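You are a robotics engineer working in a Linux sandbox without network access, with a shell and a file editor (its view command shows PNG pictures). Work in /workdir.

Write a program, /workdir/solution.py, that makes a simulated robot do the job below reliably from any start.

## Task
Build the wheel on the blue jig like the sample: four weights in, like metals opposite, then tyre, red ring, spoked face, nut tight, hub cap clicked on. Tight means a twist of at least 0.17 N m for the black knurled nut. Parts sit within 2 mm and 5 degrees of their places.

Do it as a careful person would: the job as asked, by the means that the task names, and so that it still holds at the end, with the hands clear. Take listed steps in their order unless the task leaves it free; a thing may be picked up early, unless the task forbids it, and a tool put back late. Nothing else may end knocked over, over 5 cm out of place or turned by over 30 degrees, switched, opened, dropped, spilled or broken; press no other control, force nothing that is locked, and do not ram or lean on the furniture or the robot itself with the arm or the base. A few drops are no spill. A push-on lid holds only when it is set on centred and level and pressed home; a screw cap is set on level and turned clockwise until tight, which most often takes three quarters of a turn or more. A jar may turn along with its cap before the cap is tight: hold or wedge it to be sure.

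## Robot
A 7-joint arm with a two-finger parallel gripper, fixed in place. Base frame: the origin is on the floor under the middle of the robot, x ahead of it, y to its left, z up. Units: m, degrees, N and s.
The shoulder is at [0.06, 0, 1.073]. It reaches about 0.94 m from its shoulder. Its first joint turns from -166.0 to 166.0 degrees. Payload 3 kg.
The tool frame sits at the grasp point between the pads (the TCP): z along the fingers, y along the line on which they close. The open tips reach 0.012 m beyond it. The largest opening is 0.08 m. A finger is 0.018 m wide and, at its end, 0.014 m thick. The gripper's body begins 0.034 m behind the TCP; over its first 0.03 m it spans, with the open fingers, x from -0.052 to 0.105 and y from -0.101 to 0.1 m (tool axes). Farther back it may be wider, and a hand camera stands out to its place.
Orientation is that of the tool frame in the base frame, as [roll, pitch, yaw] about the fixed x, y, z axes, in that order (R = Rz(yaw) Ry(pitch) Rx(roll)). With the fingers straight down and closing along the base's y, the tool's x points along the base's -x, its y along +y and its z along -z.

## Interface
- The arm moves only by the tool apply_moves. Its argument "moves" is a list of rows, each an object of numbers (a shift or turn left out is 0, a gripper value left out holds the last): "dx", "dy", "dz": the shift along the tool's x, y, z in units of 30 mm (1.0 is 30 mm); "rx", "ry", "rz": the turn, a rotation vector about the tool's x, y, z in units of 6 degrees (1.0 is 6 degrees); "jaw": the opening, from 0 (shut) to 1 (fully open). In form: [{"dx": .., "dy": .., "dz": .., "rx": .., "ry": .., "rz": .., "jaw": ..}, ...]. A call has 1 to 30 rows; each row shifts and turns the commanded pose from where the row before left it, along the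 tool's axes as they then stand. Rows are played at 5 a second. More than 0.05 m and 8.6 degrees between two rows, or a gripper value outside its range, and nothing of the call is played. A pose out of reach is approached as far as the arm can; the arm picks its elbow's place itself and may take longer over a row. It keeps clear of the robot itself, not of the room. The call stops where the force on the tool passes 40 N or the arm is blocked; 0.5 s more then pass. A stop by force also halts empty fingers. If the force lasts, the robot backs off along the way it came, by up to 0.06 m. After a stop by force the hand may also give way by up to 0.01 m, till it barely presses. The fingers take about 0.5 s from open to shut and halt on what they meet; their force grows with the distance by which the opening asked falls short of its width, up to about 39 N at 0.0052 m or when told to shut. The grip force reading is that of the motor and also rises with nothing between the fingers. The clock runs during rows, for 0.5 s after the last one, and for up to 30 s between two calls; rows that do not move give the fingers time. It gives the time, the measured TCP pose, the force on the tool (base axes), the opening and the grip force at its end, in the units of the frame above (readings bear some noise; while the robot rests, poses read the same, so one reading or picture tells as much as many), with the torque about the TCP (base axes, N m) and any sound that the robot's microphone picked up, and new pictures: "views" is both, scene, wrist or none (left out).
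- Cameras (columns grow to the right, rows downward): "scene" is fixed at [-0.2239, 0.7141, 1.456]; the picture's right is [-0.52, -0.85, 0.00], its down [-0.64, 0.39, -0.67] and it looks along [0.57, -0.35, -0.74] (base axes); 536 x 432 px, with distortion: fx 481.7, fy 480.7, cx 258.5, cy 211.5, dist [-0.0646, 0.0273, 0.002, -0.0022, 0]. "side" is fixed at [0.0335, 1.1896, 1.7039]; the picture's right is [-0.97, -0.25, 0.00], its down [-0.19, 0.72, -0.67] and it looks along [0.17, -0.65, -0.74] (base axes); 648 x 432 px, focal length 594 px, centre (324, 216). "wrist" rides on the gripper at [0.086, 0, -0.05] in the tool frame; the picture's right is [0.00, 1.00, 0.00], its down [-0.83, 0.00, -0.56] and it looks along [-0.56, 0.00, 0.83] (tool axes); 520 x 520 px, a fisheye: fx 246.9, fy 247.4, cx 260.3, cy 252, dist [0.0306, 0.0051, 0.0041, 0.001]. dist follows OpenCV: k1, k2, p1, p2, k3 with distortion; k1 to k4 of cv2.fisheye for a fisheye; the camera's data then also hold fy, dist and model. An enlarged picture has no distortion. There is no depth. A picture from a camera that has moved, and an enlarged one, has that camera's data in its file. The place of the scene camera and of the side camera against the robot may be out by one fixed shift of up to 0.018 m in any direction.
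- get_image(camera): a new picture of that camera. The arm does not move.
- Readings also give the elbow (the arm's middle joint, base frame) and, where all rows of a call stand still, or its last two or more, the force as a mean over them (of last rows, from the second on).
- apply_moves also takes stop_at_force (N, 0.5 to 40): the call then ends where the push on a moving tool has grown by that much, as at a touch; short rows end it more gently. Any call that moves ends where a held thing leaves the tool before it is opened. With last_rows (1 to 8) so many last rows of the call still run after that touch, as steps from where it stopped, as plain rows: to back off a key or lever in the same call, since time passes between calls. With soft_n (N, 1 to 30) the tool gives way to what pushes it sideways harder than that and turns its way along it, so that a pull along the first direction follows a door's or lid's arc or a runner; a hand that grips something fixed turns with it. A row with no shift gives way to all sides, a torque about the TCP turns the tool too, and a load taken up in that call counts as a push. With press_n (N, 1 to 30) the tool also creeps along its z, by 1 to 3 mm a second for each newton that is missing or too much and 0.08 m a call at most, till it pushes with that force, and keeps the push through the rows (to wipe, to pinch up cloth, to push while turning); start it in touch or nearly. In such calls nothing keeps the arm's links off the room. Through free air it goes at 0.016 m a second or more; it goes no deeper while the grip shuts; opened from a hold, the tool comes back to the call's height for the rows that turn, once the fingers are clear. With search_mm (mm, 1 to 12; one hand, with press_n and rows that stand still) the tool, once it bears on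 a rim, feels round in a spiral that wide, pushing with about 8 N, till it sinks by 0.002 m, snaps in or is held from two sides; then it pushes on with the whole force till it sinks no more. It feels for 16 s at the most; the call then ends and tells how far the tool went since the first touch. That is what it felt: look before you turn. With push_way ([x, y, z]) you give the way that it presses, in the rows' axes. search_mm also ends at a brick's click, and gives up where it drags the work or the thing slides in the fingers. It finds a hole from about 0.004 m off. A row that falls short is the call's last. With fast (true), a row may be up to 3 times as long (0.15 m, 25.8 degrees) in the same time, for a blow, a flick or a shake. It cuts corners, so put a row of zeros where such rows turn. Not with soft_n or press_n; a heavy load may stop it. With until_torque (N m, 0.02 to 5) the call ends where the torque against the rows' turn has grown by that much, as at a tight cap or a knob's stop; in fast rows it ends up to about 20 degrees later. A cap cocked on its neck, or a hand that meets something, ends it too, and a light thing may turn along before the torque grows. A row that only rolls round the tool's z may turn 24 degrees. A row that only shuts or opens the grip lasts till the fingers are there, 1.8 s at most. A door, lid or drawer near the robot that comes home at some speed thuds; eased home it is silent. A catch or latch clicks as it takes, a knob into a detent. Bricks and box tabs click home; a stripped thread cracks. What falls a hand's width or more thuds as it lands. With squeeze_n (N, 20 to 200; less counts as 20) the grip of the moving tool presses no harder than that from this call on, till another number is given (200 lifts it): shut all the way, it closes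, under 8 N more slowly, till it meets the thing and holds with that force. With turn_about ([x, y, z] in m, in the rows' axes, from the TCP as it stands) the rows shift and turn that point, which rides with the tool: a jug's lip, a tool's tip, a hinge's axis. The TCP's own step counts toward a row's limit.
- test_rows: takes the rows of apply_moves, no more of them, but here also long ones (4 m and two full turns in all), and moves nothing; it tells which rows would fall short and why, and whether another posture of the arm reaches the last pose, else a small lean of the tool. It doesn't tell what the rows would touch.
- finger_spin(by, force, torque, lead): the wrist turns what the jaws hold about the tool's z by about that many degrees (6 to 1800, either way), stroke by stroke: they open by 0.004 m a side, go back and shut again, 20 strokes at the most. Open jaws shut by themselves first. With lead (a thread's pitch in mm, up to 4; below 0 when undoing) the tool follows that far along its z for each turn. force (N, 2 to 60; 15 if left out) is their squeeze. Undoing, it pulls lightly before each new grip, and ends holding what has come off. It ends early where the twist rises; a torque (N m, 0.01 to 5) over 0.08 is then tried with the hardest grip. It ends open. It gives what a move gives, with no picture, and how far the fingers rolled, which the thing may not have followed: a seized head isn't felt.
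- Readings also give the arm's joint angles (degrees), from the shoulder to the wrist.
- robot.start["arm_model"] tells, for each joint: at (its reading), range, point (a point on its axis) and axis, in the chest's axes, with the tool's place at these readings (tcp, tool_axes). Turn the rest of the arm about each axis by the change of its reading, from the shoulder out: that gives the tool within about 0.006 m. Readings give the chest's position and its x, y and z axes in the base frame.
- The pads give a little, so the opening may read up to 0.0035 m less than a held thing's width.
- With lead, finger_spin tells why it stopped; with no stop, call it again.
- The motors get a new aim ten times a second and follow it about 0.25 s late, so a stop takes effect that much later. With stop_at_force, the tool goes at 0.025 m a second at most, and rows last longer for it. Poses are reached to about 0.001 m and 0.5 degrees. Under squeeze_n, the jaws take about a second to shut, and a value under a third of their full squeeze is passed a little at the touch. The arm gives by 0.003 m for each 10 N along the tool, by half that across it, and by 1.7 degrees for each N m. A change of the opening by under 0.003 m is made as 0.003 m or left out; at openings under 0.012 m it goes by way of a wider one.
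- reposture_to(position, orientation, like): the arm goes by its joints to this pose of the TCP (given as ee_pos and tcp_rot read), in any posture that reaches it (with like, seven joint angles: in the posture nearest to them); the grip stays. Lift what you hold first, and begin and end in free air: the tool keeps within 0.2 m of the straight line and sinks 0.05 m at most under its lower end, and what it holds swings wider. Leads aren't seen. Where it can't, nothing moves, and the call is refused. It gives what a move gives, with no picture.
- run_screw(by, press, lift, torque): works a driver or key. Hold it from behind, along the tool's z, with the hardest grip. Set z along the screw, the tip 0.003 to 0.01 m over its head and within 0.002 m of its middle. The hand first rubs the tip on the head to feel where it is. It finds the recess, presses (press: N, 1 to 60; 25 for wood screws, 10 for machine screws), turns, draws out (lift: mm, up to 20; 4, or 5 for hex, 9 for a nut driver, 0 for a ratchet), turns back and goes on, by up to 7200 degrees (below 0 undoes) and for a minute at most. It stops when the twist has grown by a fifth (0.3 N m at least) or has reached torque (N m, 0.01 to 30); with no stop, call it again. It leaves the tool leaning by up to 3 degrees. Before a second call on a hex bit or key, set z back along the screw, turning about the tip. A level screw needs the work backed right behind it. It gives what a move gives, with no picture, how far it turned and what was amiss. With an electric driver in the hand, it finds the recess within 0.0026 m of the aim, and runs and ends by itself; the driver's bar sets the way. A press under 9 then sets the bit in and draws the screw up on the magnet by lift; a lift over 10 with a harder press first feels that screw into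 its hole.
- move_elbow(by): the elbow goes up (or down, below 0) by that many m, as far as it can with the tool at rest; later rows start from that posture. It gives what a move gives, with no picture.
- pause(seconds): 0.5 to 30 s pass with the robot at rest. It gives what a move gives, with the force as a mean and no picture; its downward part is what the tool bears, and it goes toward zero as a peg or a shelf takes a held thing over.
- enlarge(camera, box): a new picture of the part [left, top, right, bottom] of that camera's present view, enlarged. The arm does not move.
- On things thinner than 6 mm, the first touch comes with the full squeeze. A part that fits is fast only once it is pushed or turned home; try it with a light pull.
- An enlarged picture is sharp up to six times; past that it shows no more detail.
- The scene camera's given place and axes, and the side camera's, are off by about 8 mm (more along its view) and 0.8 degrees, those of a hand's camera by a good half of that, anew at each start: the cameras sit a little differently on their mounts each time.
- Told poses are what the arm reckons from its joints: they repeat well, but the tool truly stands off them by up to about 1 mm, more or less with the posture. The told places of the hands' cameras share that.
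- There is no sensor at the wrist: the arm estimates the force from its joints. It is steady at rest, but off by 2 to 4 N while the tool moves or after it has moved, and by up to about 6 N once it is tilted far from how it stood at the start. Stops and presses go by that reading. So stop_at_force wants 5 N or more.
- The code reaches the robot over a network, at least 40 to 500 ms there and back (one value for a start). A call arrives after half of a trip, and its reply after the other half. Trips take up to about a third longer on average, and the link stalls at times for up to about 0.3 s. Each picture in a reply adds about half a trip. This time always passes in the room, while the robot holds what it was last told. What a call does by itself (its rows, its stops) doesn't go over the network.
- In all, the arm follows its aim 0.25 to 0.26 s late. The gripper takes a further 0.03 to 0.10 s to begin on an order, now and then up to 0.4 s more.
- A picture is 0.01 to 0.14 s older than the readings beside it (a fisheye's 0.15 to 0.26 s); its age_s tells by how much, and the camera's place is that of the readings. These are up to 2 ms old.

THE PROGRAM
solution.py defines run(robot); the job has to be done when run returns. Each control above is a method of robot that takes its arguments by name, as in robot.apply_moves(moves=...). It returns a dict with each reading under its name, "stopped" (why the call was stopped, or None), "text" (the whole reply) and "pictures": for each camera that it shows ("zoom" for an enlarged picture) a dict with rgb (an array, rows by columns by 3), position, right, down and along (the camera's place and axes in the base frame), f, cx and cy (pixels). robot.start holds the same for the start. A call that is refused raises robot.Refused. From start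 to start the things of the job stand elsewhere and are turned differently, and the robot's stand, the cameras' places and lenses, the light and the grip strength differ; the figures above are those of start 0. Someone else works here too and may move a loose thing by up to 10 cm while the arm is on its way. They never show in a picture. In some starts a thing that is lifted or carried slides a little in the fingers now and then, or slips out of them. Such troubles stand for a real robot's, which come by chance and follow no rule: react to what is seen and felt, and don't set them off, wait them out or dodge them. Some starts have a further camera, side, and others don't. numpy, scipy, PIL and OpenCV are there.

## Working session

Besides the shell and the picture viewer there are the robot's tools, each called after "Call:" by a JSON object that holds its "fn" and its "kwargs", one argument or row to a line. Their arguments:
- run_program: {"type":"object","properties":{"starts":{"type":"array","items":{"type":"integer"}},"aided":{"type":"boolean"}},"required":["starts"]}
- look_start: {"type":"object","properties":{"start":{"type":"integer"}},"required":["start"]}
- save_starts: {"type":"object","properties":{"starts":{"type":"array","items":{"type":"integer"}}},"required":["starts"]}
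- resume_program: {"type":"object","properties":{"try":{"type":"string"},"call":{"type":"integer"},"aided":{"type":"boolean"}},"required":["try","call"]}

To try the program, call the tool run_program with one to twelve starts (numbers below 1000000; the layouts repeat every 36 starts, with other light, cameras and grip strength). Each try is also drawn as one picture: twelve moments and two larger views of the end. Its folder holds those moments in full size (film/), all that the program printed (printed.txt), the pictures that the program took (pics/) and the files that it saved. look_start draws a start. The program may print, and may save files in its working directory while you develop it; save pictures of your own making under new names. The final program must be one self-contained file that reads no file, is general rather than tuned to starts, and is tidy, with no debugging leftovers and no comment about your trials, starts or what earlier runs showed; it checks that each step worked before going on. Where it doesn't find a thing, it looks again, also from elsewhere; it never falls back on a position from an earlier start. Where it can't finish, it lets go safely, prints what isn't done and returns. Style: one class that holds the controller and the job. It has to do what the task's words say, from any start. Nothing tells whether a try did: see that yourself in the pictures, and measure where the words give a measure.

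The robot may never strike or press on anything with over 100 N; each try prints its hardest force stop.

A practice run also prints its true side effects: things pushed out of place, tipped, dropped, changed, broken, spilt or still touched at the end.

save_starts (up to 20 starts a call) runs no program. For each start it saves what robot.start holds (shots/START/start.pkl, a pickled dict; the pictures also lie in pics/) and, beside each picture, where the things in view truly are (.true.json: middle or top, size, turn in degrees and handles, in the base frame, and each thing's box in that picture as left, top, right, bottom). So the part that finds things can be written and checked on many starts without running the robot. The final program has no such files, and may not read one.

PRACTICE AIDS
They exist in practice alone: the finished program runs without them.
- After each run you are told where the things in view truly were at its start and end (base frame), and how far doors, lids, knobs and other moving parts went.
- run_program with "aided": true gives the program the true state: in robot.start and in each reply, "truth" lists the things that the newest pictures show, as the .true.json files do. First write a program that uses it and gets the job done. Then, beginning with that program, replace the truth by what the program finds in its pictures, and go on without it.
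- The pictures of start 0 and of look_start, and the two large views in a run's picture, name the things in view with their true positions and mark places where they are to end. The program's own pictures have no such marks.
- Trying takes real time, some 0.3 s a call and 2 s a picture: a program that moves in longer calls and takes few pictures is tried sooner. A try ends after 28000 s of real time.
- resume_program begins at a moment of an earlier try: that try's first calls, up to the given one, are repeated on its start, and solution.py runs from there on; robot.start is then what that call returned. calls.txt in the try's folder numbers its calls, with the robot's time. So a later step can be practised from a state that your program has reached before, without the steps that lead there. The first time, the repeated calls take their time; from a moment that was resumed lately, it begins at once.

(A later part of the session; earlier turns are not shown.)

```bash
cd /workdir && cat src/a_geo.py
```

```text
from collections import namedtuple
from contextlib import suppress
from itertools import groupby, product, takewhile
from types import SimpleNamespace

import cv2
import numpy as np
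from scipy.optimize import least_squares
from scipy.spatial.transform import Rotation

MM = 0.001
UP = np.array([0.0, 0.0, 1.0])
BENCH = 0.75

# The arm: its shoulder and the lengths that decide its reach.
SHOULDER = np.array([0.06, 0.0, 1.073])
UPPER_ARM, FOREARM, WRIST_OFFSET, HAND_LENGTH = 0.3266, 0.3928, 0.088, 0.207

# The bearings that the mast on the robot's stand leaves free, and a way (bearing, radius, height) from behind it.
FREE_BEARINGS = (-150, 112)
ROUND_THE_MAST = [(180.0, 0.5, 1.15), (180.0, 0.2, 1.42), (180.0, 0.12, 1.46), (70.0, 0.12, 1.46)]

Pose = namedtuple("Pose", "at axes")
View = namedtuple("View", "picture at axes")
Grip = namedtuple("Grip", "pose width held cost")
Shape = namedtuple("Shape", "circles walls solid radius height")


# ---------------------------------------------------------------- geometry

def ramp(x, zero, one):
    return np.clip((x - zero) / (one - zero), 0.0, 1.0)


def unit(v):
    return v / np.linalg.norm(v, axis=-1, keepdims=True)


def heading(degrees):
    a = np.radians(degrees)
    return np.stack([np.cos(a), np.sin(a), np.zeros_like(a)], -1)


def azimuth(v):
    return np.degrees(np.arctan2(v[..., 1], v[..., 0]))


def apart(a, b):
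    """The distance between two places, seen from above."""
    return np.linalg.norm((a - b)[..., :2], axis=-1)


def turn(vector):
    """The rotation matrix of a rotation vector in degrees."""
    return Rotation.from_rotvec(np.asarray(vector, float), degrees=True).as_matrix()


def turn_between(a, b):
    """The rotation vector, in degrees along a's own axes, that takes the axes a to b."""
    return Rotation.from_matrix(a.T @ b).as_rotvec(degrees=True)


def upright(at, spin=0.0):
    return Pose(np.asarray(at, float), turn(spin * UP))


def tilt(pose):
    return np.degrees(np.arccos(np.clip(pose.axes[..., 2, 2], -1.0, 1.0)))


def compose(a, b):
    return Pose(a.at + (a.axes @ b.at[..., None])[..., 0], a.axes @ b.axes)


def inverse(a):
    return Pose(-a.at @ a.axes, a.axes.T)


def stacked(poses):
    """Many poses as one Pose of arrays."""
    return Pose(*map(np.array, zip(*poses)))


def pick(poses, index):
    return Pose(poses.at[index], poses.axes[index])


def lifted(pose, by):
    return Pose(pose.at + by * UP, pose.axes)


def backed(tool, by):
    """The tool drawn back from a grip: upward, but along its pads."""
    return Pose(tool.at + by * unit(UP - tool.axes[2, 1] * tool.axes[:, 1]), tool.axes)


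def nudged(pose, step):
    """The pose shifted by step[:3] mm and turned by step[3:] degrees along its own axes."""
    return compose(pose, Pose(np.asarray(step[:3]) * MM, turn(step[3:])))


def bearing(p):
    return azimuth(p - SHOULDER)


def polar(angle, radius, z):
    return np.r_[(SHOULDER + radius * heading(angle))[:2], z]


def hand_axes(yaw, lean=0.0):
    """Fingers down, the camera's side toward yaw, the finger tips leaning that way."""
    return Rotation.from_euler("ZYX", [yaw, -lean, 180.0], degrees=True).as_matrix()


def yaw_and_lean(axes):
    yaw = np.arctan2(axes[..., 0, 1], -axes[..., 1, 1])
    return np.degrees(yaw), np.degrees(np.arctan2(axes[..., 2, 0], -axes[..., 2, 2]))


def swing(tool):
    """The hand's yaw as the last joint feels it: 180 has the camera on the robot's side."""
    return (yaw_and_lean(tool.axes)[0] - bearing(tool.at) - 46.0) % 360.0 + 46.0


def spare_reach(tool):
    """How much farther the arm could stretch with the tool at this pose."""
    fingers = tool.axes[..., 2]
    flange = tool.at - HAND_LENGTH * fingers - SHOULDER
    across = np.linalg.norm(np.cross(flange, fingers), axis=-1)
    return UPPER_ARM + FOREARM - np.hypot(across - WRIST_OFFSET, (flange * fingers).sum(-1))


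def within_reach(tool):
    """The pose, drawn in toward the robot until the arm can take it."""
    while spare_reach(tool) < 4 * MM and apart(tool.at, SHOULDER) > 0.4:
        tool = Pose(tool.at - MM * heading(bearing(tool.at)), tool.axes)
    return tool


# ---------------------------------------------------------------- the parts

def turned(*outlines, holes=(), spokes=(), ragged=np.inf):
    """A round part from its (radius, height) outlines in mm; spokes and edges past `ragged` aren't fitted."""
    solid = np.zeros((800, 600), np.uint8)
    circles, walls = list(holes), []
    for outline in (*outlines, *spokes):
        mirrored = [(r or -1, z) for r, z in outline]
        cv2.fillPoly(solid, [np.int32(np.round(np.array(mirrored) * 10)) + (0, 10)], 1)
    for outline in outlines:
        circles += [(0, 0, r, z) for r, z in outline if 0 < r < ragged]
        walls += [(r, low, high) for (r, low), (same, high) in zip(outline, outline[1:])
                  if r == same and high > low + 2 and r < ragged]
    radius, height = np.concatenate(outlines).max(0) * MM
    return Shape(circles, walls, cv2.erode(solid, np.ones((3, 3))) > 0, radius, height)


POCKET_CIRCLE = 16.0
BARREL = turned([(0, 3), (29, 3), (29, 10), (24, 10), (24, 28), (23, 29), (7, 29), (7, 45), (4, 45),
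                 (4, 65), (3, 66), (0, 66)],
                holes=[(*POCKET_CIRCLE * heading(a)[:2], 6.3, 29) for a in (0, 90, 180, 270)])
WEIGHT = turned([(0, 0), (5, 0), (6, 1), (6, 25), (5, 26), (0, 26)])
TYRE = turned([(25.8, 0), (42, 0), (44, 2), (44, 34), (42, 36), (25.8, 36), (24.3, 34.5), (24.3, 1.5)], ragged=40)
RING = turned([(21, 0), (23.8, 0), (23.8, 3.5), (29, 3.5), (29, 7.3), (28.4, 8), (21.6, 8), (21, 7.3)])
FACE = turned([(19, 0), (20.6, 0), (20.6, 3.7), (25, 3.7), (25, 8), (24.2, 9), (19, 9)],
              [(4.4, 0), (10, 0), (10, 8.6), (9.6, 9), (4.4, 9)], spokes=[[(9, 2), (20, 2), (20, 6), (9, 6)]])
NUT = turned([(4.3, 0), (8.5, 0), (8.5, 2), (12, 2), (12, 10), (7, 10), (7, 13.1), (6.6, 13.5), (4.3, 13.5)])
CAP = turned([(8, 0), (9.7, 0), (10, 0.3), (10, 9), (8.5, 10.5), (0, 10.5), (0, 6.3), (7.2, 6.3), (7.2, 0.8)])
FOOT = BENCH + 16 * MM
TOP_OF_BARREL = upright(29 * MM * UP)
HERE = upright(np.zeros(3))

# In mm. Over the barrel's foot: where a part's underside meets the wheel, is let go and ends.
# On the part: from what height to what height the pads hold it, how far beside its axis, and its width there.
Kind = namedtuple("Kind", "name shape entry release seat tip top side width")
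KINDS = {
    "tyre": Kind("tyre", TYRE, 29.0, 20.0, 10.0, 25.0, 36.0, 35.0, 25.0),
    "ring": Kind("red ring", RING, 46.0, 44.0, 42.2, 3.0, 8.0, 0.0, 58.0),
    "face": Kind("spoked face", FACE, 66.0, 48.3, 45.7, 3.0, 8.5, 0.0, 50.0),
    "nut": Kind("nut", NUT, 66.0, 62.0, 54.6, 2.2, 10.0, 0.0, 24.5),
    "cap": Kind("hub cap", CAP, 68.1, 67.5, 64.8, 3.0, 9.0, 0.0, 20.0),
    "brass": Kind("brass weight", WEIGHT, 29.0, 22.5, 15.0, 16.0, 26.0, 0.0, 12.0),
    "steel": Kind("steel weight", WEIGHT, 29.0, 22.5, 15.0, 16.0, 26.0, 0.0, 12.0),
}
ORDER = [("brass", POCKET_CIRCLE, 0), ("brass", -POCKET_CIRCLE, 0),
         ("steel", 0, POCKET_CIRCLE), ("steel", 0, -POCKET_CIRCLE),
         ("tyre", 0, 0), ("ring", 0, 0), ("face", 0, 0), ("nut", 0, 0), ("cap", 0, 0)]
DRIVEN_HOME = ("tyre", "nut", "cap")
THREAD_PITCH = 1.25
STROKE_STEP = 8
NUT_OPENING = 32 * MM
TIGHT = 0.17
SEEN_WELL = 0.36
FEW_EDGES = 32
STEEPEST = 65


def is_small(shape):
    return shape.radius < 15 * MM


def middle(shape, pose):
    return pose.at + pose.axes[:, 2] * shape.height / 2


def centred(shape, place, axes):
    """The pose of a part with its middle at a place."""
    return Pose(place - axes[:, 2] * shape.height / 2, axes)


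def resting_place(shape, pose):
    """The point under a part's middle, level with its lowest edge."""
    lowest = min(z * pose.axes[2, 2] - r * np.hypot(*pose.axes[2, :2]) for _, _, r, z in shape.circles)
    return np.r_[middle(shape, pose)[:2], pose.at[2] + lowest * MM]


def resting(shape, tipped):
    """The pose of a part that rests on the origin, tipped by some degrees: 90 lies, 180 is upside down."""
    pose = Pose(np.zeros(3), turn((0, tipped, 0)))
    return Pose(-resting_place(shape, pose), pose.axes)


def levelled(shape, pose, place):
    """A part set down at a place, in the stable posture nearest to its pose."""
    return compose(upright(place, azimuth(pose.axes[:, 2])), resting(shape, 90 * round(tilt(pose) / 90)))


def steadied(shape, pose):
    """A pose set level on the bench if it is nearly so."""
    level = levelled(shape, pose, np.r_[middle(shape, pose)[:2], BENCH])
    lean = np.radians(abs(tilt(level) - tilt(pose))) * max(shape.radius, shape.height / 2)
    return level if lean < 1.5 * MM and abs(middle(shape, level)[2] - middle(shape, pose)[2]) < 2.5 * MM else pose


def every_way(shape):
    """The axes that a dropped part may come to rest with."""
    steepest = 90 if shape is WEIGHT else 180 if is_small(shape) else 54
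    return [turn(tipped * heading(way)) for tipped in range(0, steepest + 1, 15 if is_small(shape) else 9)
            for way in np.linspace(0, 360, 1 + int(22 * np.sin(np.radians(tipped))), endpoint=False)]


def variations(shape, pose):
    """Poses a little higher, lower and tipped round a pose."""
    return [centred(shape, middle(shape, pose) + z * MM * UP, pose.axes @ turn(tipped))
            for z in (0, -4, 4) for tipped in (np.zeros(3), *6 * heading(np.arange(0, 360, 45)))]
```

```bash
cd /workdir && cat src/b_vis.py
```

```text
# ---------------------------------------------------------------- pictures

def view_of(picture, mount=np.zeros(6)):
    """A picture with its camera's pose, corrected by the error of the camera's mount."""
    told = Rotation.from_matrix(np.stack([picture[k] for k in ("right", "down", "along")], 1))
    return View(picture, *nudged(Pose(np.asarray(picture["position"]), told.as_matrix()), mount))


def white_balance(picture):
    """The gains that take the colour cast out of the wrist camera, which always sees the hand's grey body."""
    grey = np.median(picture["rgb"][420:470, 200:320], (0, 1)) + 1
    return grey[1] / grey


def project(view, points):
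    lens = view.picture
    q = (points - view.at) @ view.axes
    k = lens.get("dist")
    if lens.get("model") == "fisheye":
        r = np.hypot(q[..., 0], q[..., 1]) + 1e-9
        t = np.arctan2(r, q[..., 2])
        s = t * t
        xy = q[..., :2] * (t * (1 + s * (k[0] + s * (k[1] + s * (k[2] + s * k[3])))) / r)[..., None]
    else:
        xy = q[..., :2] / np.maximum(q[..., 2:], 1e-6)
        if k is not None:
            s = np.minimum((xy * xy).sum(-1, keepdims=True), 1.0)
            xy = xy * (1 + s * (k[0] + s * k[1]))
    return (lens["cx"], lens["cy"]) + xy * (lens["f"], lens.get("fy", lens["f"]))


def in_frame(view, pixels):
    height, width = view.picture["rgb"].shape[:2]
    return ((pixels > 3) & (pixels < (width - 4, height - 4))).all(-1)


def sample(image, pixels):
    """The image's values at a two-dimensional array of pixels."""
    return cv2.remap(image, np.float32(pixels), None, cv2.INTER_LINEAR)


def is_inside(shape, pose, points):
    q = (points - pose.at) @ pose.axes / (0.1 * MM)
    rows = np.clip(np.int32(q[..., 2] + 10.5), 0, shape.solid.shape[0] - 1)
    columns = np.minimum(np.int32(np.hypot(q[..., 0], q[..., 1]) + 0.5), shape.solid.shape[1] - 1)
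    return shape.solid[rows, columns]


def finger_thickness(z):
    """In mm, at z mm along the tool."""
    return np.interp(-z, (-12, 6, 24, 34), (14, 15.5, 26, 26))


def is_finger(tool, opening, points):
    x, y, z = np.moveaxis((points - tool.at) @ tool.axes / MM, -1, 0)
    depth = np.abs(y) - opening / MM / 2
    return (np.abs(x) < 10) & (z < 13) & (depth > 0.3) & (depth < finger_thickness(z) + 1)


def edges_of(shape, eye):
    """Points on a shape's edges and on its outline as seen from `eye`, and the edges' directions."""
    points, ways = [], []
    for x, y, r, z in shape.circles:
        angles = np.linspace(0, 360, int(30 + 2.5 * r), endpoint=False)
        points.append((x, y, z) + r * heading(angles))
        ways.append(heading(angles + 90))
    for r, low, high in shape.walls:
        half = np.degrees(np.arccos(min(r * MM / np.hypot(*eye[:2]), 1.0)))
        heights = np.arange(low + 0.7, high - 0.5, 1.0)[:, None]
        for angle in azimuth(eye) + np.array([-half, half]):
            points.append(r * heading(angle) + heights * UP)
            ways.append(np.ones_like(heights) * UP)
    return np.concatenate(points) * MM, np.concatenate(ways)


def visible_edges(view, group, pose, is_screen):
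    """The edges that show of a group of (shape, pose within the group), in the group's axes."""
    points, ways = [], []
    for shape, place in group:
        whole = compose(pose, place)
        on, along = edges_of(shape, (view.at - whole.at) @ whole.axes)
        points.append(place.at + on @ place.axes.T)
        ways.append(along @ place.axes.T)
    points, ways = np.concatenate(points), np.concatenate(ways)
    world = pose.at + points @ pose.axes.T
    steps = np.r_[np.arange(0.4, 6, 0.4), np.arange(6, 75, 1.0)] * MM
    sights = unit(view.at - world)
    rays = world[:, None] + sights[:, None] * steps[:, None]
    hidden = is_screen(rays) | (np.abs((sights * (ways @ pose.axes.T)).sum(1, keepdims=True)) > 0.95)
    for shape, place in group:
        hidden |= is_inside(shape, compose(pose, place), rays)
    shown = ~hidden.any(1) & in_frame(view, project(view, world))
    return points[shown], ways[shown]


def edge_pixels(view, pose, points, ways):
    """Where edge points lie in the picture, and the normals of their edges there."""
    pixels = project(view, pose.at + points @ pose.axes.T)
    ahead = unit(project(view, pose.at + (points + 0.1 * MM * ways) @ pose.axes.T) - pixels)
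    return pixels, ahead[:, ::-1] * (1, -1)


def slopes(rgb, blur):
    """The colour gradients along the columns and rows, and the strength from which one counts."""
    soft = cv2.GaussianBlur(np.float32(rgb), (0, 0), blur)
    across, down = (cv2.Sobel(soft, cv2.CV_32F, *way, scale=0.125) for way in ((1, 0), (0, 1)))
    return across, down, (1.2 + 0.022 * soft.mean(-1)) / np.sqrt(blur)


def best_shift(field, pixels, normals, reach):
    """The shift in the picture that lays the most model edges on like-directed picture edges."""
    steps = np.arange(-int(reach / 2), int(reach / 2) + 1) * 2
    shifts = np.stack(np.meshgrid(steps, steps), -1).reshape(-1, 2)
    shifts = shifts[np.hypot(*shifts.T) <= reach]
    doubled = np.stack([normals[:, 0] ** 2 - normals[:, 1] ** 2, 2 * normals.prod(1)], -1)
    scores = np.concatenate([(sample(field, block[:, None] + pixels) * doubled).sum((1, 2))
                             for block in np.array_split(shifts, len(shifts) // 4000 + 1)])
    return shifts[scores.argmax()], scores.max() / (len(pixels) + 20)


def snap(gradients, pixels, normals, window):
    """For each edge point: how far along its normal the picture's edge lies, and how sure it is."""
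    offsets = np.arange(-window - 1, window + 1.1, 0.5)
    across, down, floor = (sample(g, pixels[:, None] + normals[:, None] * offsets[:, None]) for g in gradients)
    nx, ny = normals[:, 0, None, None], normals[:, 1, None, None]
    strength = np.linalg.norm(across * nx + down * ny, axis=-1)
    askew = np.linalg.norm(across * ny - down * nx, axis=-1)
    sure = np.clip(strength ** 2 - 3 * askew ** 2, 0, None) / (strength ** 2 + floor ** 2 + 1e-6)
    before, at, after = strength[:, :-2], strength[:, 1:-1], strength[:, 2:]
    peaks = (at >= before) & (at > after)
    merit = peaks * sure[:, 1:-1] * np.exp(-0.5 * (offsets[1:-1] / window) ** 2)
    best = np.arange(len(pixels)), merit.argmax(1)
    bend = np.maximum(2 * at[best] - before[best] - after[best], 1e-6)
    fine = np.clip(0.25 * (after[best] - before[best]) / bend, -0.25, 0.25)
    return offsets[1:-1][best[1]] + fine, (peaks * sure[:, 1:-1])[best]


def fit_pose(view, group, guesses, spread, reach, is_screen):
    """Lays a group's edges on the picture. Returns its pose and the share of its edges found.

    The search runs `reach` mm round each guess; `spread` tells how free the pose is along and
    about its own axes (mm, degrees); `is_screen` tells which points lie in something else.
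    """
    rgb, spread = view.picture["rgb"], np.maximum(spread, 1e-3)
    across, down, floor = slopes(rgb, 2.0)
    field = np.stack([(across ** 2 - down ** 2).sum(-1), 2 * (across * down).sum(-1)], -1)
    field /= ((across ** 2 + down ** 2).sum(-1) + floor ** 2)[..., None]
    scale = view.picture["f"] * MM / np.linalg.norm(guesses[0].at - view.at)
    ranked = []
    for guess in guesses:
        points, ways = visible_edges(view, group, guess, is_screen)
        if len(points) >= FEW_EDGES:
            pixels, normals = edge_pixels(view, guess, points, ways)
            ranked.append((*best_shift(field, pixels, normals, reach * scale), guess, points, ways))
    gradients, found = slopes(rgb, 1.0), [(guesses[0], 0.0, 0)]
    for shift, _, guess, points, ways in sorted(ranked, key=lambda entry: -entry[1])[:3 + len(guesses) // 30]:
        step = np.zeros(6)
        for window in (0, 6, 5, 4, 3, 2, 2, 1.5):
            pose = nudged(guess, step)
            if window in (6, 3):
                points, ways = visible_edges(view, group, pose, is_screen)
                if len(points) < FEW_EDGES:
                    break
            pixels, normals = edge_pixels(view, pose, points, ways)
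            offsets, sure = snap(gradients, pixels, normals, window) if window else (normals @ shift, 1.0)
            moved = [edge_pixels(view, nudged(guess, step + d), points, ways)[0] for d in 0.01 * np.eye(6)]
            jacobian = 100 * ((moved - pixels) * normals).sum(-1).T * spread
            change = np.zeros(6)
            for _ in range(6):
                misses = (offsets - jacobian @ change) / (0.4 * window or np.inf)
                weighted = jacobian.T * sure / (1 + misses ** 2) ** 2 * 100 / len(points)
                change = np.linalg.solve(weighted @ jacobian + np.eye(6), weighted @ offsets - step / spread)
            step = step + change * spread
        else:
            found.append((nudged(guess, step), float((sure * (np.abs(offsets) < 1.2)).mean()), len(points)))
    return max(found, key=lambda entry: entry[1] * np.sqrt(entry[2]))[:2]


def fit_twice(looks, shape, guesses, reach):
    """The pose of a part that a look from the side and one from above agree on, or None."""
    poses, planes, top = [], [], upright(shape.height * UP)
    for view, is_screen in looks:
        pose, quality = fit_pose(view, [(shape, HERE)], poses or guesses, (3, 3, 2, 3, 3, 0), reach, is_screen)
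        if quality < 0.35:
            return None
        poses.append(pose)
        sight = unit(compose(pose, top).at - view.at)
        planes.append(np.eye(3) - np.outer(sight, sight))
    feet = np.concatenate([plane @ compose(pose, top).at for plane, pose in zip(planes, poses)])
    point, misses, *_ = np.linalg.lstsq(np.concatenate(planes), feet, rcond=None)
    return compose(Pose(point, poses[0].axes), inverse(top)) if misses.sum() < (1.5 * MM) ** 2 else None


def fit_fallen(looks, shape, spot):
    """The pose of a part that lies in any way with its middle near a spot, or None."""
    view, is_screen = looks[0]
    guesses = [centred(shape, spot + rise * UP, axes)
               for rise in np.arange(0, 0.45 * shape.radius, 8 * MM) for axes in every_way(shape)]
    for _ in range(2):
        guesses = variations(shape, fit_pose(view, [(shape, HERE)], guesses, (3, 3, 2, 3, 3, 0), 12, is_screen)[0])
    return fit_twice(looks, shape, guesses, 12)


def changed_spot(befores, afters, foot, size):
    """Where on the wheel a thing of some size has appeared between two sets of views, and how clearly."""
    steps, hub = np.arange(-44, 45, 2), foot + 0.03 * UP
    grid = foot + MM * np.stack(np.meshgrid(steps, steps, steps + 42), -1).reshape(len(steps), -1, 3)
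    score = (apart(grid, foot) < 45 * MM) & (grid[..., 2] < foot[2] + 85 * MM - 0.6 * apart(grid, foot))
    for before, after in zip(befores, afters):
        old, new = (np.log(cv2.GaussianBlur(np.float32(view.picture["rgb"]), (0, 0), 1) + 15) for view in (before, after))
        old = np.roll(old, np.int32(np.round(project(after, hub) - project(before, hub))), (1, 0))
        old += np.median(new - old, (0, 1))
        change = np.maximum(new - cv2.dilate(old, np.ones((5, 5))), cv2.erode(old, np.ones((5, 5))) - new).max(-1)
        blur = 0.8 * size * after.picture["f"] / np.linalg.norm(hub - after.at)
        score = score * sample(cv2.GaussianBlur(np.float32(ramp(change, 0.05, 0.15)), (0, 0), blur), project(after, grid))
    return grid[np.unravel_index(score.argmax(), score.shape)], float(np.sqrt(score.max()))


def fit_mount(sightings):
    """The camera's mount error that makes sightings (told view, pose seen) of one upright thing agree."""
    def misses(x):
        thing, rows = upright(x[6:9] * MM, x[9]), [x[:6] / (4, 4, 10, 1, 1, 1), [(x[8] - FOOT / MM) / 0.5]]
        for view, pose in sightings:
            camera = Pose(view.at, view.axes)
            seen = compose(nudged(camera, x[:6]), compose(inverse(camera), pose))
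            twist = turn_between(thing.axes, seen.axes)
            twist[2] = (twist[2] + 45) % 90 - 45
            rows += [(compose(seen, TOP_OF_BARREL).at - compose(thing, TOP_OF_BARREL).at) / (0.3 * MM), twist / 0.15]
        return np.concatenate(rows)

    first = sightings[0][1]
    x = least_squares(misses, np.r_[np.zeros(6), first.at / MM, azimuth(first.axes[:, 0])], loss="soft_l1")
    return x.x[:6], upright(x.x[6:9] * MM, x.x[9]), float(np.abs(x.fun[7:]).max())


def settled(view, shape, pose):
    """A fitted pose set level, and slid along the line of sight onto the bench if it is that near."""
    place = resting_place(shape, pose)
    if abs(place[2] - BENCH) < 2.2 * MM:
        sight = place + min(shape.height, 2 * shape.radius) * UP - view.at
        place = place + sight / sight[2] * (BENCH - place[2])
    return levelled(shape, pose, place)
```

```bash
cd /workdir && cat src/c_map.py src/d_plan.py
```

```text
# ---------------------------------------------------------------- the bench from above

WOOD, DARK, GREY, RED, GOLD, DULL, SEEN = range(7)
LEVELS = np.array([9, 16, 24, 34, 46, 60, 80, 110, 160]) * MM
MAP_CELL = 3 * MM

# How each part looks from above: heights to look at, and bands (inner and outer radius, colour).
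LOOKS = {
    "tyre": ((36,), [(28, 41, DARK), (0, 22, DULL), (54, 62, WOOD)]),
    "ring": ((8,), [(22.5, 27.5, RED), (0, 16, DULL), (33, 38, WOOD)]),
    "face": ((9,), [(20, 24, GREY), (6, 9, GREY), (30, 35, WOOD)]),
    "nut": ((10,), [(5, 11, DARK), (17, 21, WOOD)]),
    "cap": ((11,), [(0, 8.5, GOLD), (16, 20, WOOD)]),
    "brass": ((27, 9), [(0, 4, GOLD), (15, 19, WOOD)]),
    "steel": ((27, 9), [(0, 4, GREY), (15, 19, WOOD)]),
    "sample": ((50,), [(25.5, 28.5, RED), (33, 42, DARK)]),
}


def tints(rgb, blur, usable=True):
    """How red, blue and light each pixel is, on a log scale that is balanced on the bench's wood."""
    logs = np.log(cv2.GaussianBlur(np.float32(rgb), (0, 0), blur) + 4)
    red, blue, light = logs[..., 0] - logs[..., 1], logs[..., 2] - logs[..., 1], logs[..., 1]
    brown = usable & (red > 0.15) & (blue < -0.15)
    if brown.mean() < 0.12 * np.mean(usable):
        return red, blue, light - 4.5
    return red - np.median(red[brown]) + 0.28, blue - np.median(blue[brown]) - 0.33, light - np.median(light[brown])


def woodness(red, blue):
    return np.float32(ramp(np.abs(red - 0.27), 0.22, 0.15) * ramp(np.abs(blue + 0.33), 0.28, 0.2))


def shine_of(view, metal):
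    """For each pixel: how far it looks like an upward face of that metal. Upright faces mirror the bench."""
    red, blue, light = tints(view.picture["rgb"], 1.5)
    if metal == "brass":
        return np.float32(ramp(blue, -0.45, -0.65) * ramp(red, 0.55, 0.45))
    return np.float32(ramp(blue, -0.24, -0.12) * ramp(blue, 0.4, 0.25) * ramp(red, 0.22, 0.14) * ramp(light, -1.2, -0.8))


def lying_blob(view, shine, place, reach):
    """The pose of a lying weight within `reach` mm that best fills a shining patch on the wood, and how well."""
    centre, shine = place + 9 * MM * UP, shine[::4, ::4]
    pixel, scale = project(view, centre) / 4, view.picture["f"] * MM / 4 / np.linalg.norm(centre - view.at)
    rows, columns = np.indices(shine.shape)
    half, fits = int(19 * scale), []
    for spin in range(0, 180, 5):
        normals = np.array([turn(angle * heading(spin)) @ UP for angle in range(-90, 91, 6)])
        sight = unit(view.at - centre)
        bright = normals[(normals @ sight > 0) & (2 * normals @ sight * normals[:, 2] > sight[2] - 0.2)]
        corners = np.concatenate([place + 6 * MM * (UP + bright) + end * MM * heading(spin) for end in (-12.5, 12.5)])
        outline = cv2.convexHull(np.float32(project(view, corners) / 4 - pixel + half))
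        inside = cv2.fillConvexPoly(np.zeros((2 * half + 1,) * 2, np.float32), np.int32(outline * 16), 1, shift=4)
        band = cv2.dilate(inside, np.ones((int(3 * scale) * 2 + 1,) * 2)) - inside
        scores = cv2.filter2D(shine, -1, inside / inside.sum() - 1.5 * band / band.sum())
        scores[np.hypot(columns - pixel[0], rows - pixel[1]) > reach * scale] = -1
        fits.append((float(scores.max()), spin, *np.unravel_index(scores.argmax(), scores.shape)))
    fill, spin, row, column = max(fits)
    ray = view.axes @ np.array([4 * column - view.picture["cx"], 4 * row - view.picture["cy"], view.picture["f"]])
    place = view.at + ray / ray[2] * (centre - view.at)[2] - 9 * MM * UP
    surround = place + (heading(np.arange(0, 360, 6)) * (20, 12, 0)) @ turn(spin * UP).T * MM
    on_wood = sample(woodness(*tints(view.picture["rgb"], 1.5)[:2]), project(view, surround)[None]).mean()
    return compose(upright(place, spin), resting(WEIGHT, 90)), ramp(fill, 0.3, 0.6) * ramp(on_wood, 0.25, 0.45)


def fit_loose(view, key, place, reach, is_screen):
    """The pose of a loose part within `reach` mm of a place, and how well it fits the picture."""
    group = [(KINDS[key].shape, HERE)]
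    guesses = [upright(place), upright(place + 4 * MM * UP)]
    pose, quality = fit_pose(view, group, guesses, (10, 10, 3, 1, 1, 0), reach, is_screen)
    if KINDS[key].shape is not WEIGHT:
        return pose, quality
    shine = shine_of(view, key)
    top = project(view, pose.at + WEIGHT.height * UP + 3 * MM * heading(np.arange(0, 360, 15)))[None]
    # In the lamp's glare either metal looks white.
    glare = ramp(sample(view.picture["rgb"], top)[..., 1].mean(), 190, 215)
    quality *= max(ramp(sample(shine, top).mean(), 0.2, 0.6), glare)
    if quality > 0.6:
        return pose, quality
    guess, fill = lying_blob(view, shine, place, reach + 8)
    lying, edges = fit_pose(view, group, [guess], (0.3, 1, 2, 3, 0.3, 0), 1, is_screen)
    return max((pose, quality), (lying, fill * (0.3 + 0.6 * edges)), key=lambda fit: fit[1])


def colour_classes(view):
    """For each pixel of a wrist picture: how far it is wood, dark, grey, red, gold, dull and usable."""
    rows, columns = np.indices(view.picture["rgb"].shape[:2])
    usable = (rows < 322) & (np.hypot(rows - view.picture["cy"], columns - view.picture["cx"]) < 250)
    red, blue, light = tints(view.picture["rgb"], 0.6, usable)
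    neutral = ramp(blue, -0.17, -0.08) * ramp(red, 0.2, 0.1) * ramp(blue, 0.35, 0.2)
    wood = woodness(red, blue)
    dark = ramp(light, -0.3, -0.55) * ramp(blue, -0.26, -0.14)
    gold = ramp(blue - 0.25 * light, -0.55, -0.7) * ramp(red, 0.45, 0.35)
    hole = ramp(cv2.morphologyEx(light, cv2.MORPH_BLACKHAT, np.ones((19, 19))), 0.5, 0.7)
    classes = wood * (1 - hole), dark, neutral * ramp(light, -0.45, -0.2), ramp(red, 0.6, 0.85), gold
    dull = np.maximum(wood, ramp(light, -0.3, -0.55))
    return np.float32(np.stack([*classes, dull, np.ones_like(dull)], -1) * usable[..., None])


def grid_under(views, cell, margin):
    places = np.array([view.at[:2] for view in views])
    xs, ys = (np.arange(low - margin, high + margin, cell) for low, high in zip(places.min(0), places.max(0)))
    return np.stack(np.meshgrid(xs, ys, [BENCH]), -1)[:, :, 0]


def mosaic(views, colours, grid, height, sharpness):
    """The colour classes on a level plane, steep and near views counting the most."""
    total = np.zeros(grid.shape[:2] + (SEEN + 1,), np.float32)
    for view, classes in zip(views, colours):
        near = np.ix_(np.abs(grid[:, 0, 1] - view.at[1]) < 0.3, np.abs(grid[0, :, 0] - view.at[0]) < 0.3)
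        points = grid[near] + height * UP
        steep = unit(view.at - points)[..., 2:]
        total[near] += sample(classes, project(view, points)) * steep ** sharpness
    return total / (total[..., SEEN:] + 0.01 * 0.7 ** sharpness)


def candidates(views, kinds):
    """For each kind of part: (score, place) of the spots that look like it, the best first."""
    colours, cell, found = [colour_classes(view) for view in views], 1.25, {}
    grid = grid_under(views, cell * MM, 0.2)
    for kind in kinds:
        heights, bands = LOOKS[kind]
        best = 0.0
        for height in heights:
            plane, score = mosaic(views, colours, grid, height * MM, 10), 1.0 if height == heights[0] else 0.85
            for inner, outer, colour in bands:
                radii = np.hypot(*np.indices((2 * int(outer / cell) + 1,) * 2) - int(outer / cell)) * cell
                band = np.float32((radii >= inner) & (radii <= outer))
                share = cv2.filter2D(plane[..., colour], -1, band / band.sum())
                score = score * (ramp(share, 0.15, 0.75) if colour == WOOD else share)
            best = np.maximum(best, cv2.GaussianBlur(np.float32(score), (0, 0), 1.0))
        peaks = (best > 0.12) & (best == cv2.dilate(best, np.ones((29, 29))))
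        found[kind] = sorted(zip(best[peaks], grid[peaks]), key=lambda entry: -entry[0])
    return found


def bench_map(views, known):
    """Where the bench is, and how high things on it may stand: what no view sees wood through.

    Known things, given by their undersides and radii, are left out, but not what they stand on.
    """
    colours = [colour_classes(view) for view in views]
    grid = grid_under(views, MAP_CELL, 0.25)
    ground = mosaic(views, colours, grid, 0.0, 6)
    wood = cv2.morphologyEx(np.uint8(ground[..., WOOD] > 0.6), cv2.MORPH_OPEN, np.ones((5, 5)))
    labels = cv2.connectedComponents(wood)[1]
    largest = np.uint8(labels == 1 + np.bincount(labels.ravel(), minlength=2)[1:].argmax())
    bench = np.zeros_like(wood)
    if largest.any():
        cv2.fillConvexPoly(bench, cv2.convexHull(cv2.findNonZero(largest)), 1)
    bench = cv2.erode(bench & (ground[..., SEEN] > 0.9), np.ones((5, 5))) > 0
    standing = bench & (mosaic(views, colours, grid, LEVELS[0], 10)[..., WOOD] < 0.45)
    for place, radius in known:
        standing &= apart(grid, place) > radius
    heights = np.float32(standing * LEVELS[1])
    for level, above in zip(LEVELS[1:], LEVELS[2:]):
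        standing &= mosaic(views, colours, grid, level, 2)[..., WOOD] < 0.15
        heights[standing] = above
    for place, _ in known:
        heights[apart(grid, place) < 7 * MM] = LEVELS[1] * (place[2] > BENCH + 2 * MM)
    # Thin, shiny rims hardly show, so what stands high is taken to be a little wider.
    skyline = cv2.dilate(np.minimum(heights, 0.08), np.ones((11, 11)))
    return SimpleNamespace(grid=grid, heights=heights, skyline=skyline, rims=np.minimum(skyline, 0.046),
                           room=room_round(heights > 0), elbow_room=room_round((heights > 0) | ~bench))


def bluest_spot(views):
    """The place within reach that the most views show as a blue patch, and how clearly."""
    steps = np.arange(-1, 1, 4 * MM)
    grid = np.stack(np.meshgrid(steps + SHOULDER[0], steps, [BENCH + 8 * MM]), -1)[:, :, 0]
    votes = np.zeros(grid.shape[:2], np.float32)
    for view in views:
        red, green, blue = np.float32(sample(view.picture["rgb"], project(view, grid))).transpose(2, 0, 1)
        votes += (blue > 1.9 * red + 10) & (blue > 1.25 * green) & ((grid - view.at) @ view.axes[:, 2] > 0)
    votes = cv2.GaussianBlur(votes, (0, 0), 8) * (apart(grid, SHOULDER) < 0.92)
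    best = np.unravel_index(votes.argmax(), votes.shape)
    return grid[best], float(votes[best])


def map_values(bench, layer, points):
    """A layer of the bench map under some points."""
    cells = np.int32(np.round((points[..., :2] - bench.grid[0, 0, :2]) / MAP_CELL))
    cells = np.clip(cells, 0, np.array(layer.shape[::-1]) - 1)
    return layer[cells[..., 1], cells[..., 0]]


def room_round(mask):
    """For each cell of the bench map, how far the nearest cell of the mask is."""
    return cv2.distanceTransform(np.uint8(~mask), cv2.DIST_L2, 5).clip(0, 1000) * MAP_CELL


# ---------------------------------------------------------------- the hand's shape and its grips

def finger_points(opening, play=0.0):
    """Points on the fingers, in the tool's axes, taking in a further opening by `play`."""
    outline = list(product((-9, 9), np.linspace(0, 1, 6))) + list(product((-4.5, 0, 4.5), (0, 1)))
    rings = [(x, share, z) for z in (*range(12, -14, -2), -17, -22, -28) for x, share in outline]
    x, share, z = np.transpose(rings + list(product((-4.5, 0, 4.5), (0.33, 0.67), (12,))))
    y = opening / MM / 2 + share * (finger_thickness(z) + play / MM / 2)
    return MM * np.r_[np.c_[x, y, z], np.c_[x, -y, z]]


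BODY = MM * np.array(
    [(x, y, z) for y in range(-100, 101, 10) for x, z in ((-18, -34), (0, -34), (18, -34), (-30, -50),
                                                          (30, -50), (-32, -90), (32, -90))]
    + [(x, y, z) for y in (-16, 0, 16) for x, z in ((-38, -45), (-52, -45), (-52, -70), (55, -65),
                                                    (75, -62), (88, -56), (99, -52), (105, -62))]
    + [(*(50 * heading(a)[:2]), z) for a in range(0, 360, 30) for z in (-110, -150)])


LEANS = (0, 10, 17, 24, 28, 32, 36, 40, -15, -24, -30, -35, -40)
BLOCKED = 1000.0


def lowest_edge(lean):
    """Where the finger tips' lowest edge lies from the TCP, with the hand at yaw 0."""
    return hand_axes(0, lean) @ np.array([-9 * np.sign(lean), 0, 12]) * MM


def grip_on(kind, posture, yaw, lean, x, y, tip):
    """The grip on a part in some posture with the TCP over x, y and the finger tips at height `tip` (mm)."""
    tool = Pose(np.array([x, y, tip]) * MM - lowest_edge(lean)[2] * UP, hand_axes(yaw, lean))
    pose = compose(inverse(posture), tool)
    wall = (np.linspace(0, kind.top, 100)[:, None] * MM * UP - pose.at) @ pose.axes / MM
    held = kind.top * np.mean((np.abs(wall[:, 0]) < 9) & (wall[:, 2] < 12))
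    lost = max(1 - held / (kind.top - kind.tip), 0)
    awkward = (lean / 12) ** 2 + max(-lean / 12, 0) + (x / 4) ** 2
    cost = awkward * (1 if posture is HERE else 0.2) + (lost / 0.3) ** 2
    return Grip(pose, kind.shape.height / MM if yaw % 180 else kind.width, held, cost if lost < 0.63 else BLOCKED)


def standing_grips(kind, shallow):
    shifts = (0, -2.5, 2.5, -4.5, 4.5) if kind.shape is WEIGHT else (0,)
    raises = (0, 0.25, 0.5) if shallow else (0,)
    return [grip_on(kind, HERE, 0, lean, shift, side, kind.tip + raised * (kind.top - kind.tip))
            for lean, shift, side, raised in product(LEANS, shifts, {kind.side, -kind.side}, raises)]


def fallen_grips(kind):
    """Grips on a small part that lies or is upside down; those that lean far can turn it by a quarter."""
    lying, height = resting(kind.shape, 90), kind.shape.height / MM
    across = product((0, 180), (0, 20, 35, 45, 50, 57, -26, -31, -39), (0, 16 - height / 2, height / 2 - 16), (0,))
    by_the_ends = product((90, 270), (0, 20, 35), (0,), (0, -4.5, 4.5))
    return ([grip_on(kind, lying, *way, 1.5) for way in (*across, *by_the_ends)]
            + [grip_on(kind, resting(kind.shape, 180), 0, lean, 0, 0, 3) for lean in (0, 17, 30, 36)])


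def hinge_of(tool, pose):
    """Where a held part's axis passes the pads: it swivels about this pose's y and slides along its z."""
    axis, closing = pose.axes[:, 2], tool.axes[:, 1]
    along = (tool.at + 7 * MM * tool.axes[:, 2] - pose.at) @ axis
    up = unit(UP - closing[2] * closing)
    return Pose(pose.at + along * axis, np.stack([np.cross(closing, up), closing, up], 1))


def all_round(places, step=6, postures=(HERE,)):
    """The poses of a part in some postures at some places, turned all the way round in steps."""
    return stacked(compose(upright(place, spin), posture)
                   for place, spin, posture in product(np.atleast_2d(places), range(0, 360, step), postures))


def posts_of(shape, pose):
    """Upright cylinders (x, y, radius, top) that take in a part."""
    if tilt(pose) > 10:
        centres = pose.at + np.outer((0.15, 0.5, 0.85), shape.height * pose.axes[:, 2])
        return [(x, y, shape.radius + MM, z + shape.radius) for x, y, z in centres]
    steps = {BARREL.height: [(44, -6), (37, 6), (29, 10), (24, 29), (7, 45), (4, 66)],
             TYRE.height: [(48, 36)], NUT.height: [(12.3, 10), (7, 13.5)]}
    posts = [(*pose.at[:2], r * MM, pose.at[2] + z * MM)
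             for r, z in steps.get(shape.height, [(shape.radius / MM, shape.height / MM)])]
    if shape is BARREL:
        corners = pose.at + 40 * MM * heading(np.arange(45, 360, 90)) @ pose.axes.T
        posts += [(x, y, 17 * MM, z - 6 * MM) for x, y, z in corners]
    return posts


def clearance(points, posts):
    """For each row of points: how far it stays from all posts, as far as that is under a centimetre."""
    gaps = np.full(len(points), 0.01)
    low, high = points.min((0, 1)) - 0.01, points.max((0, 1)) + 0.01
    for x, y, radius, top in posts:
        if top > low[2] and low[0] - radius < x < high[0] + radius and low[1] - radius < y < high[1] + radius:
            beside = np.hypot(points[..., 0] - x, points[..., 1] - y) - radius
            gaps = np.minimum(gaps, np.maximum(beside, points[..., 2] - top).min(1))
    return gaps


def can_reach(tools):
    fingers = tools.axes[..., 2]
    outward = np.degrees(np.arctan2((fingers * heading(bearing(tools.at))).sum(-1), -fingers[..., 2]))
    return ((spare_reach(tools) > 0) & (np.abs(swing(tools) - 225) < 153)
            & (outward < np.minimum(46, 80 * apart(tools.at, SHOULDER) - 12))
            & (fingers[..., 2] < -0.45) & (np.abs(tools.axes[..., 2, 1]) < 0.6))
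```

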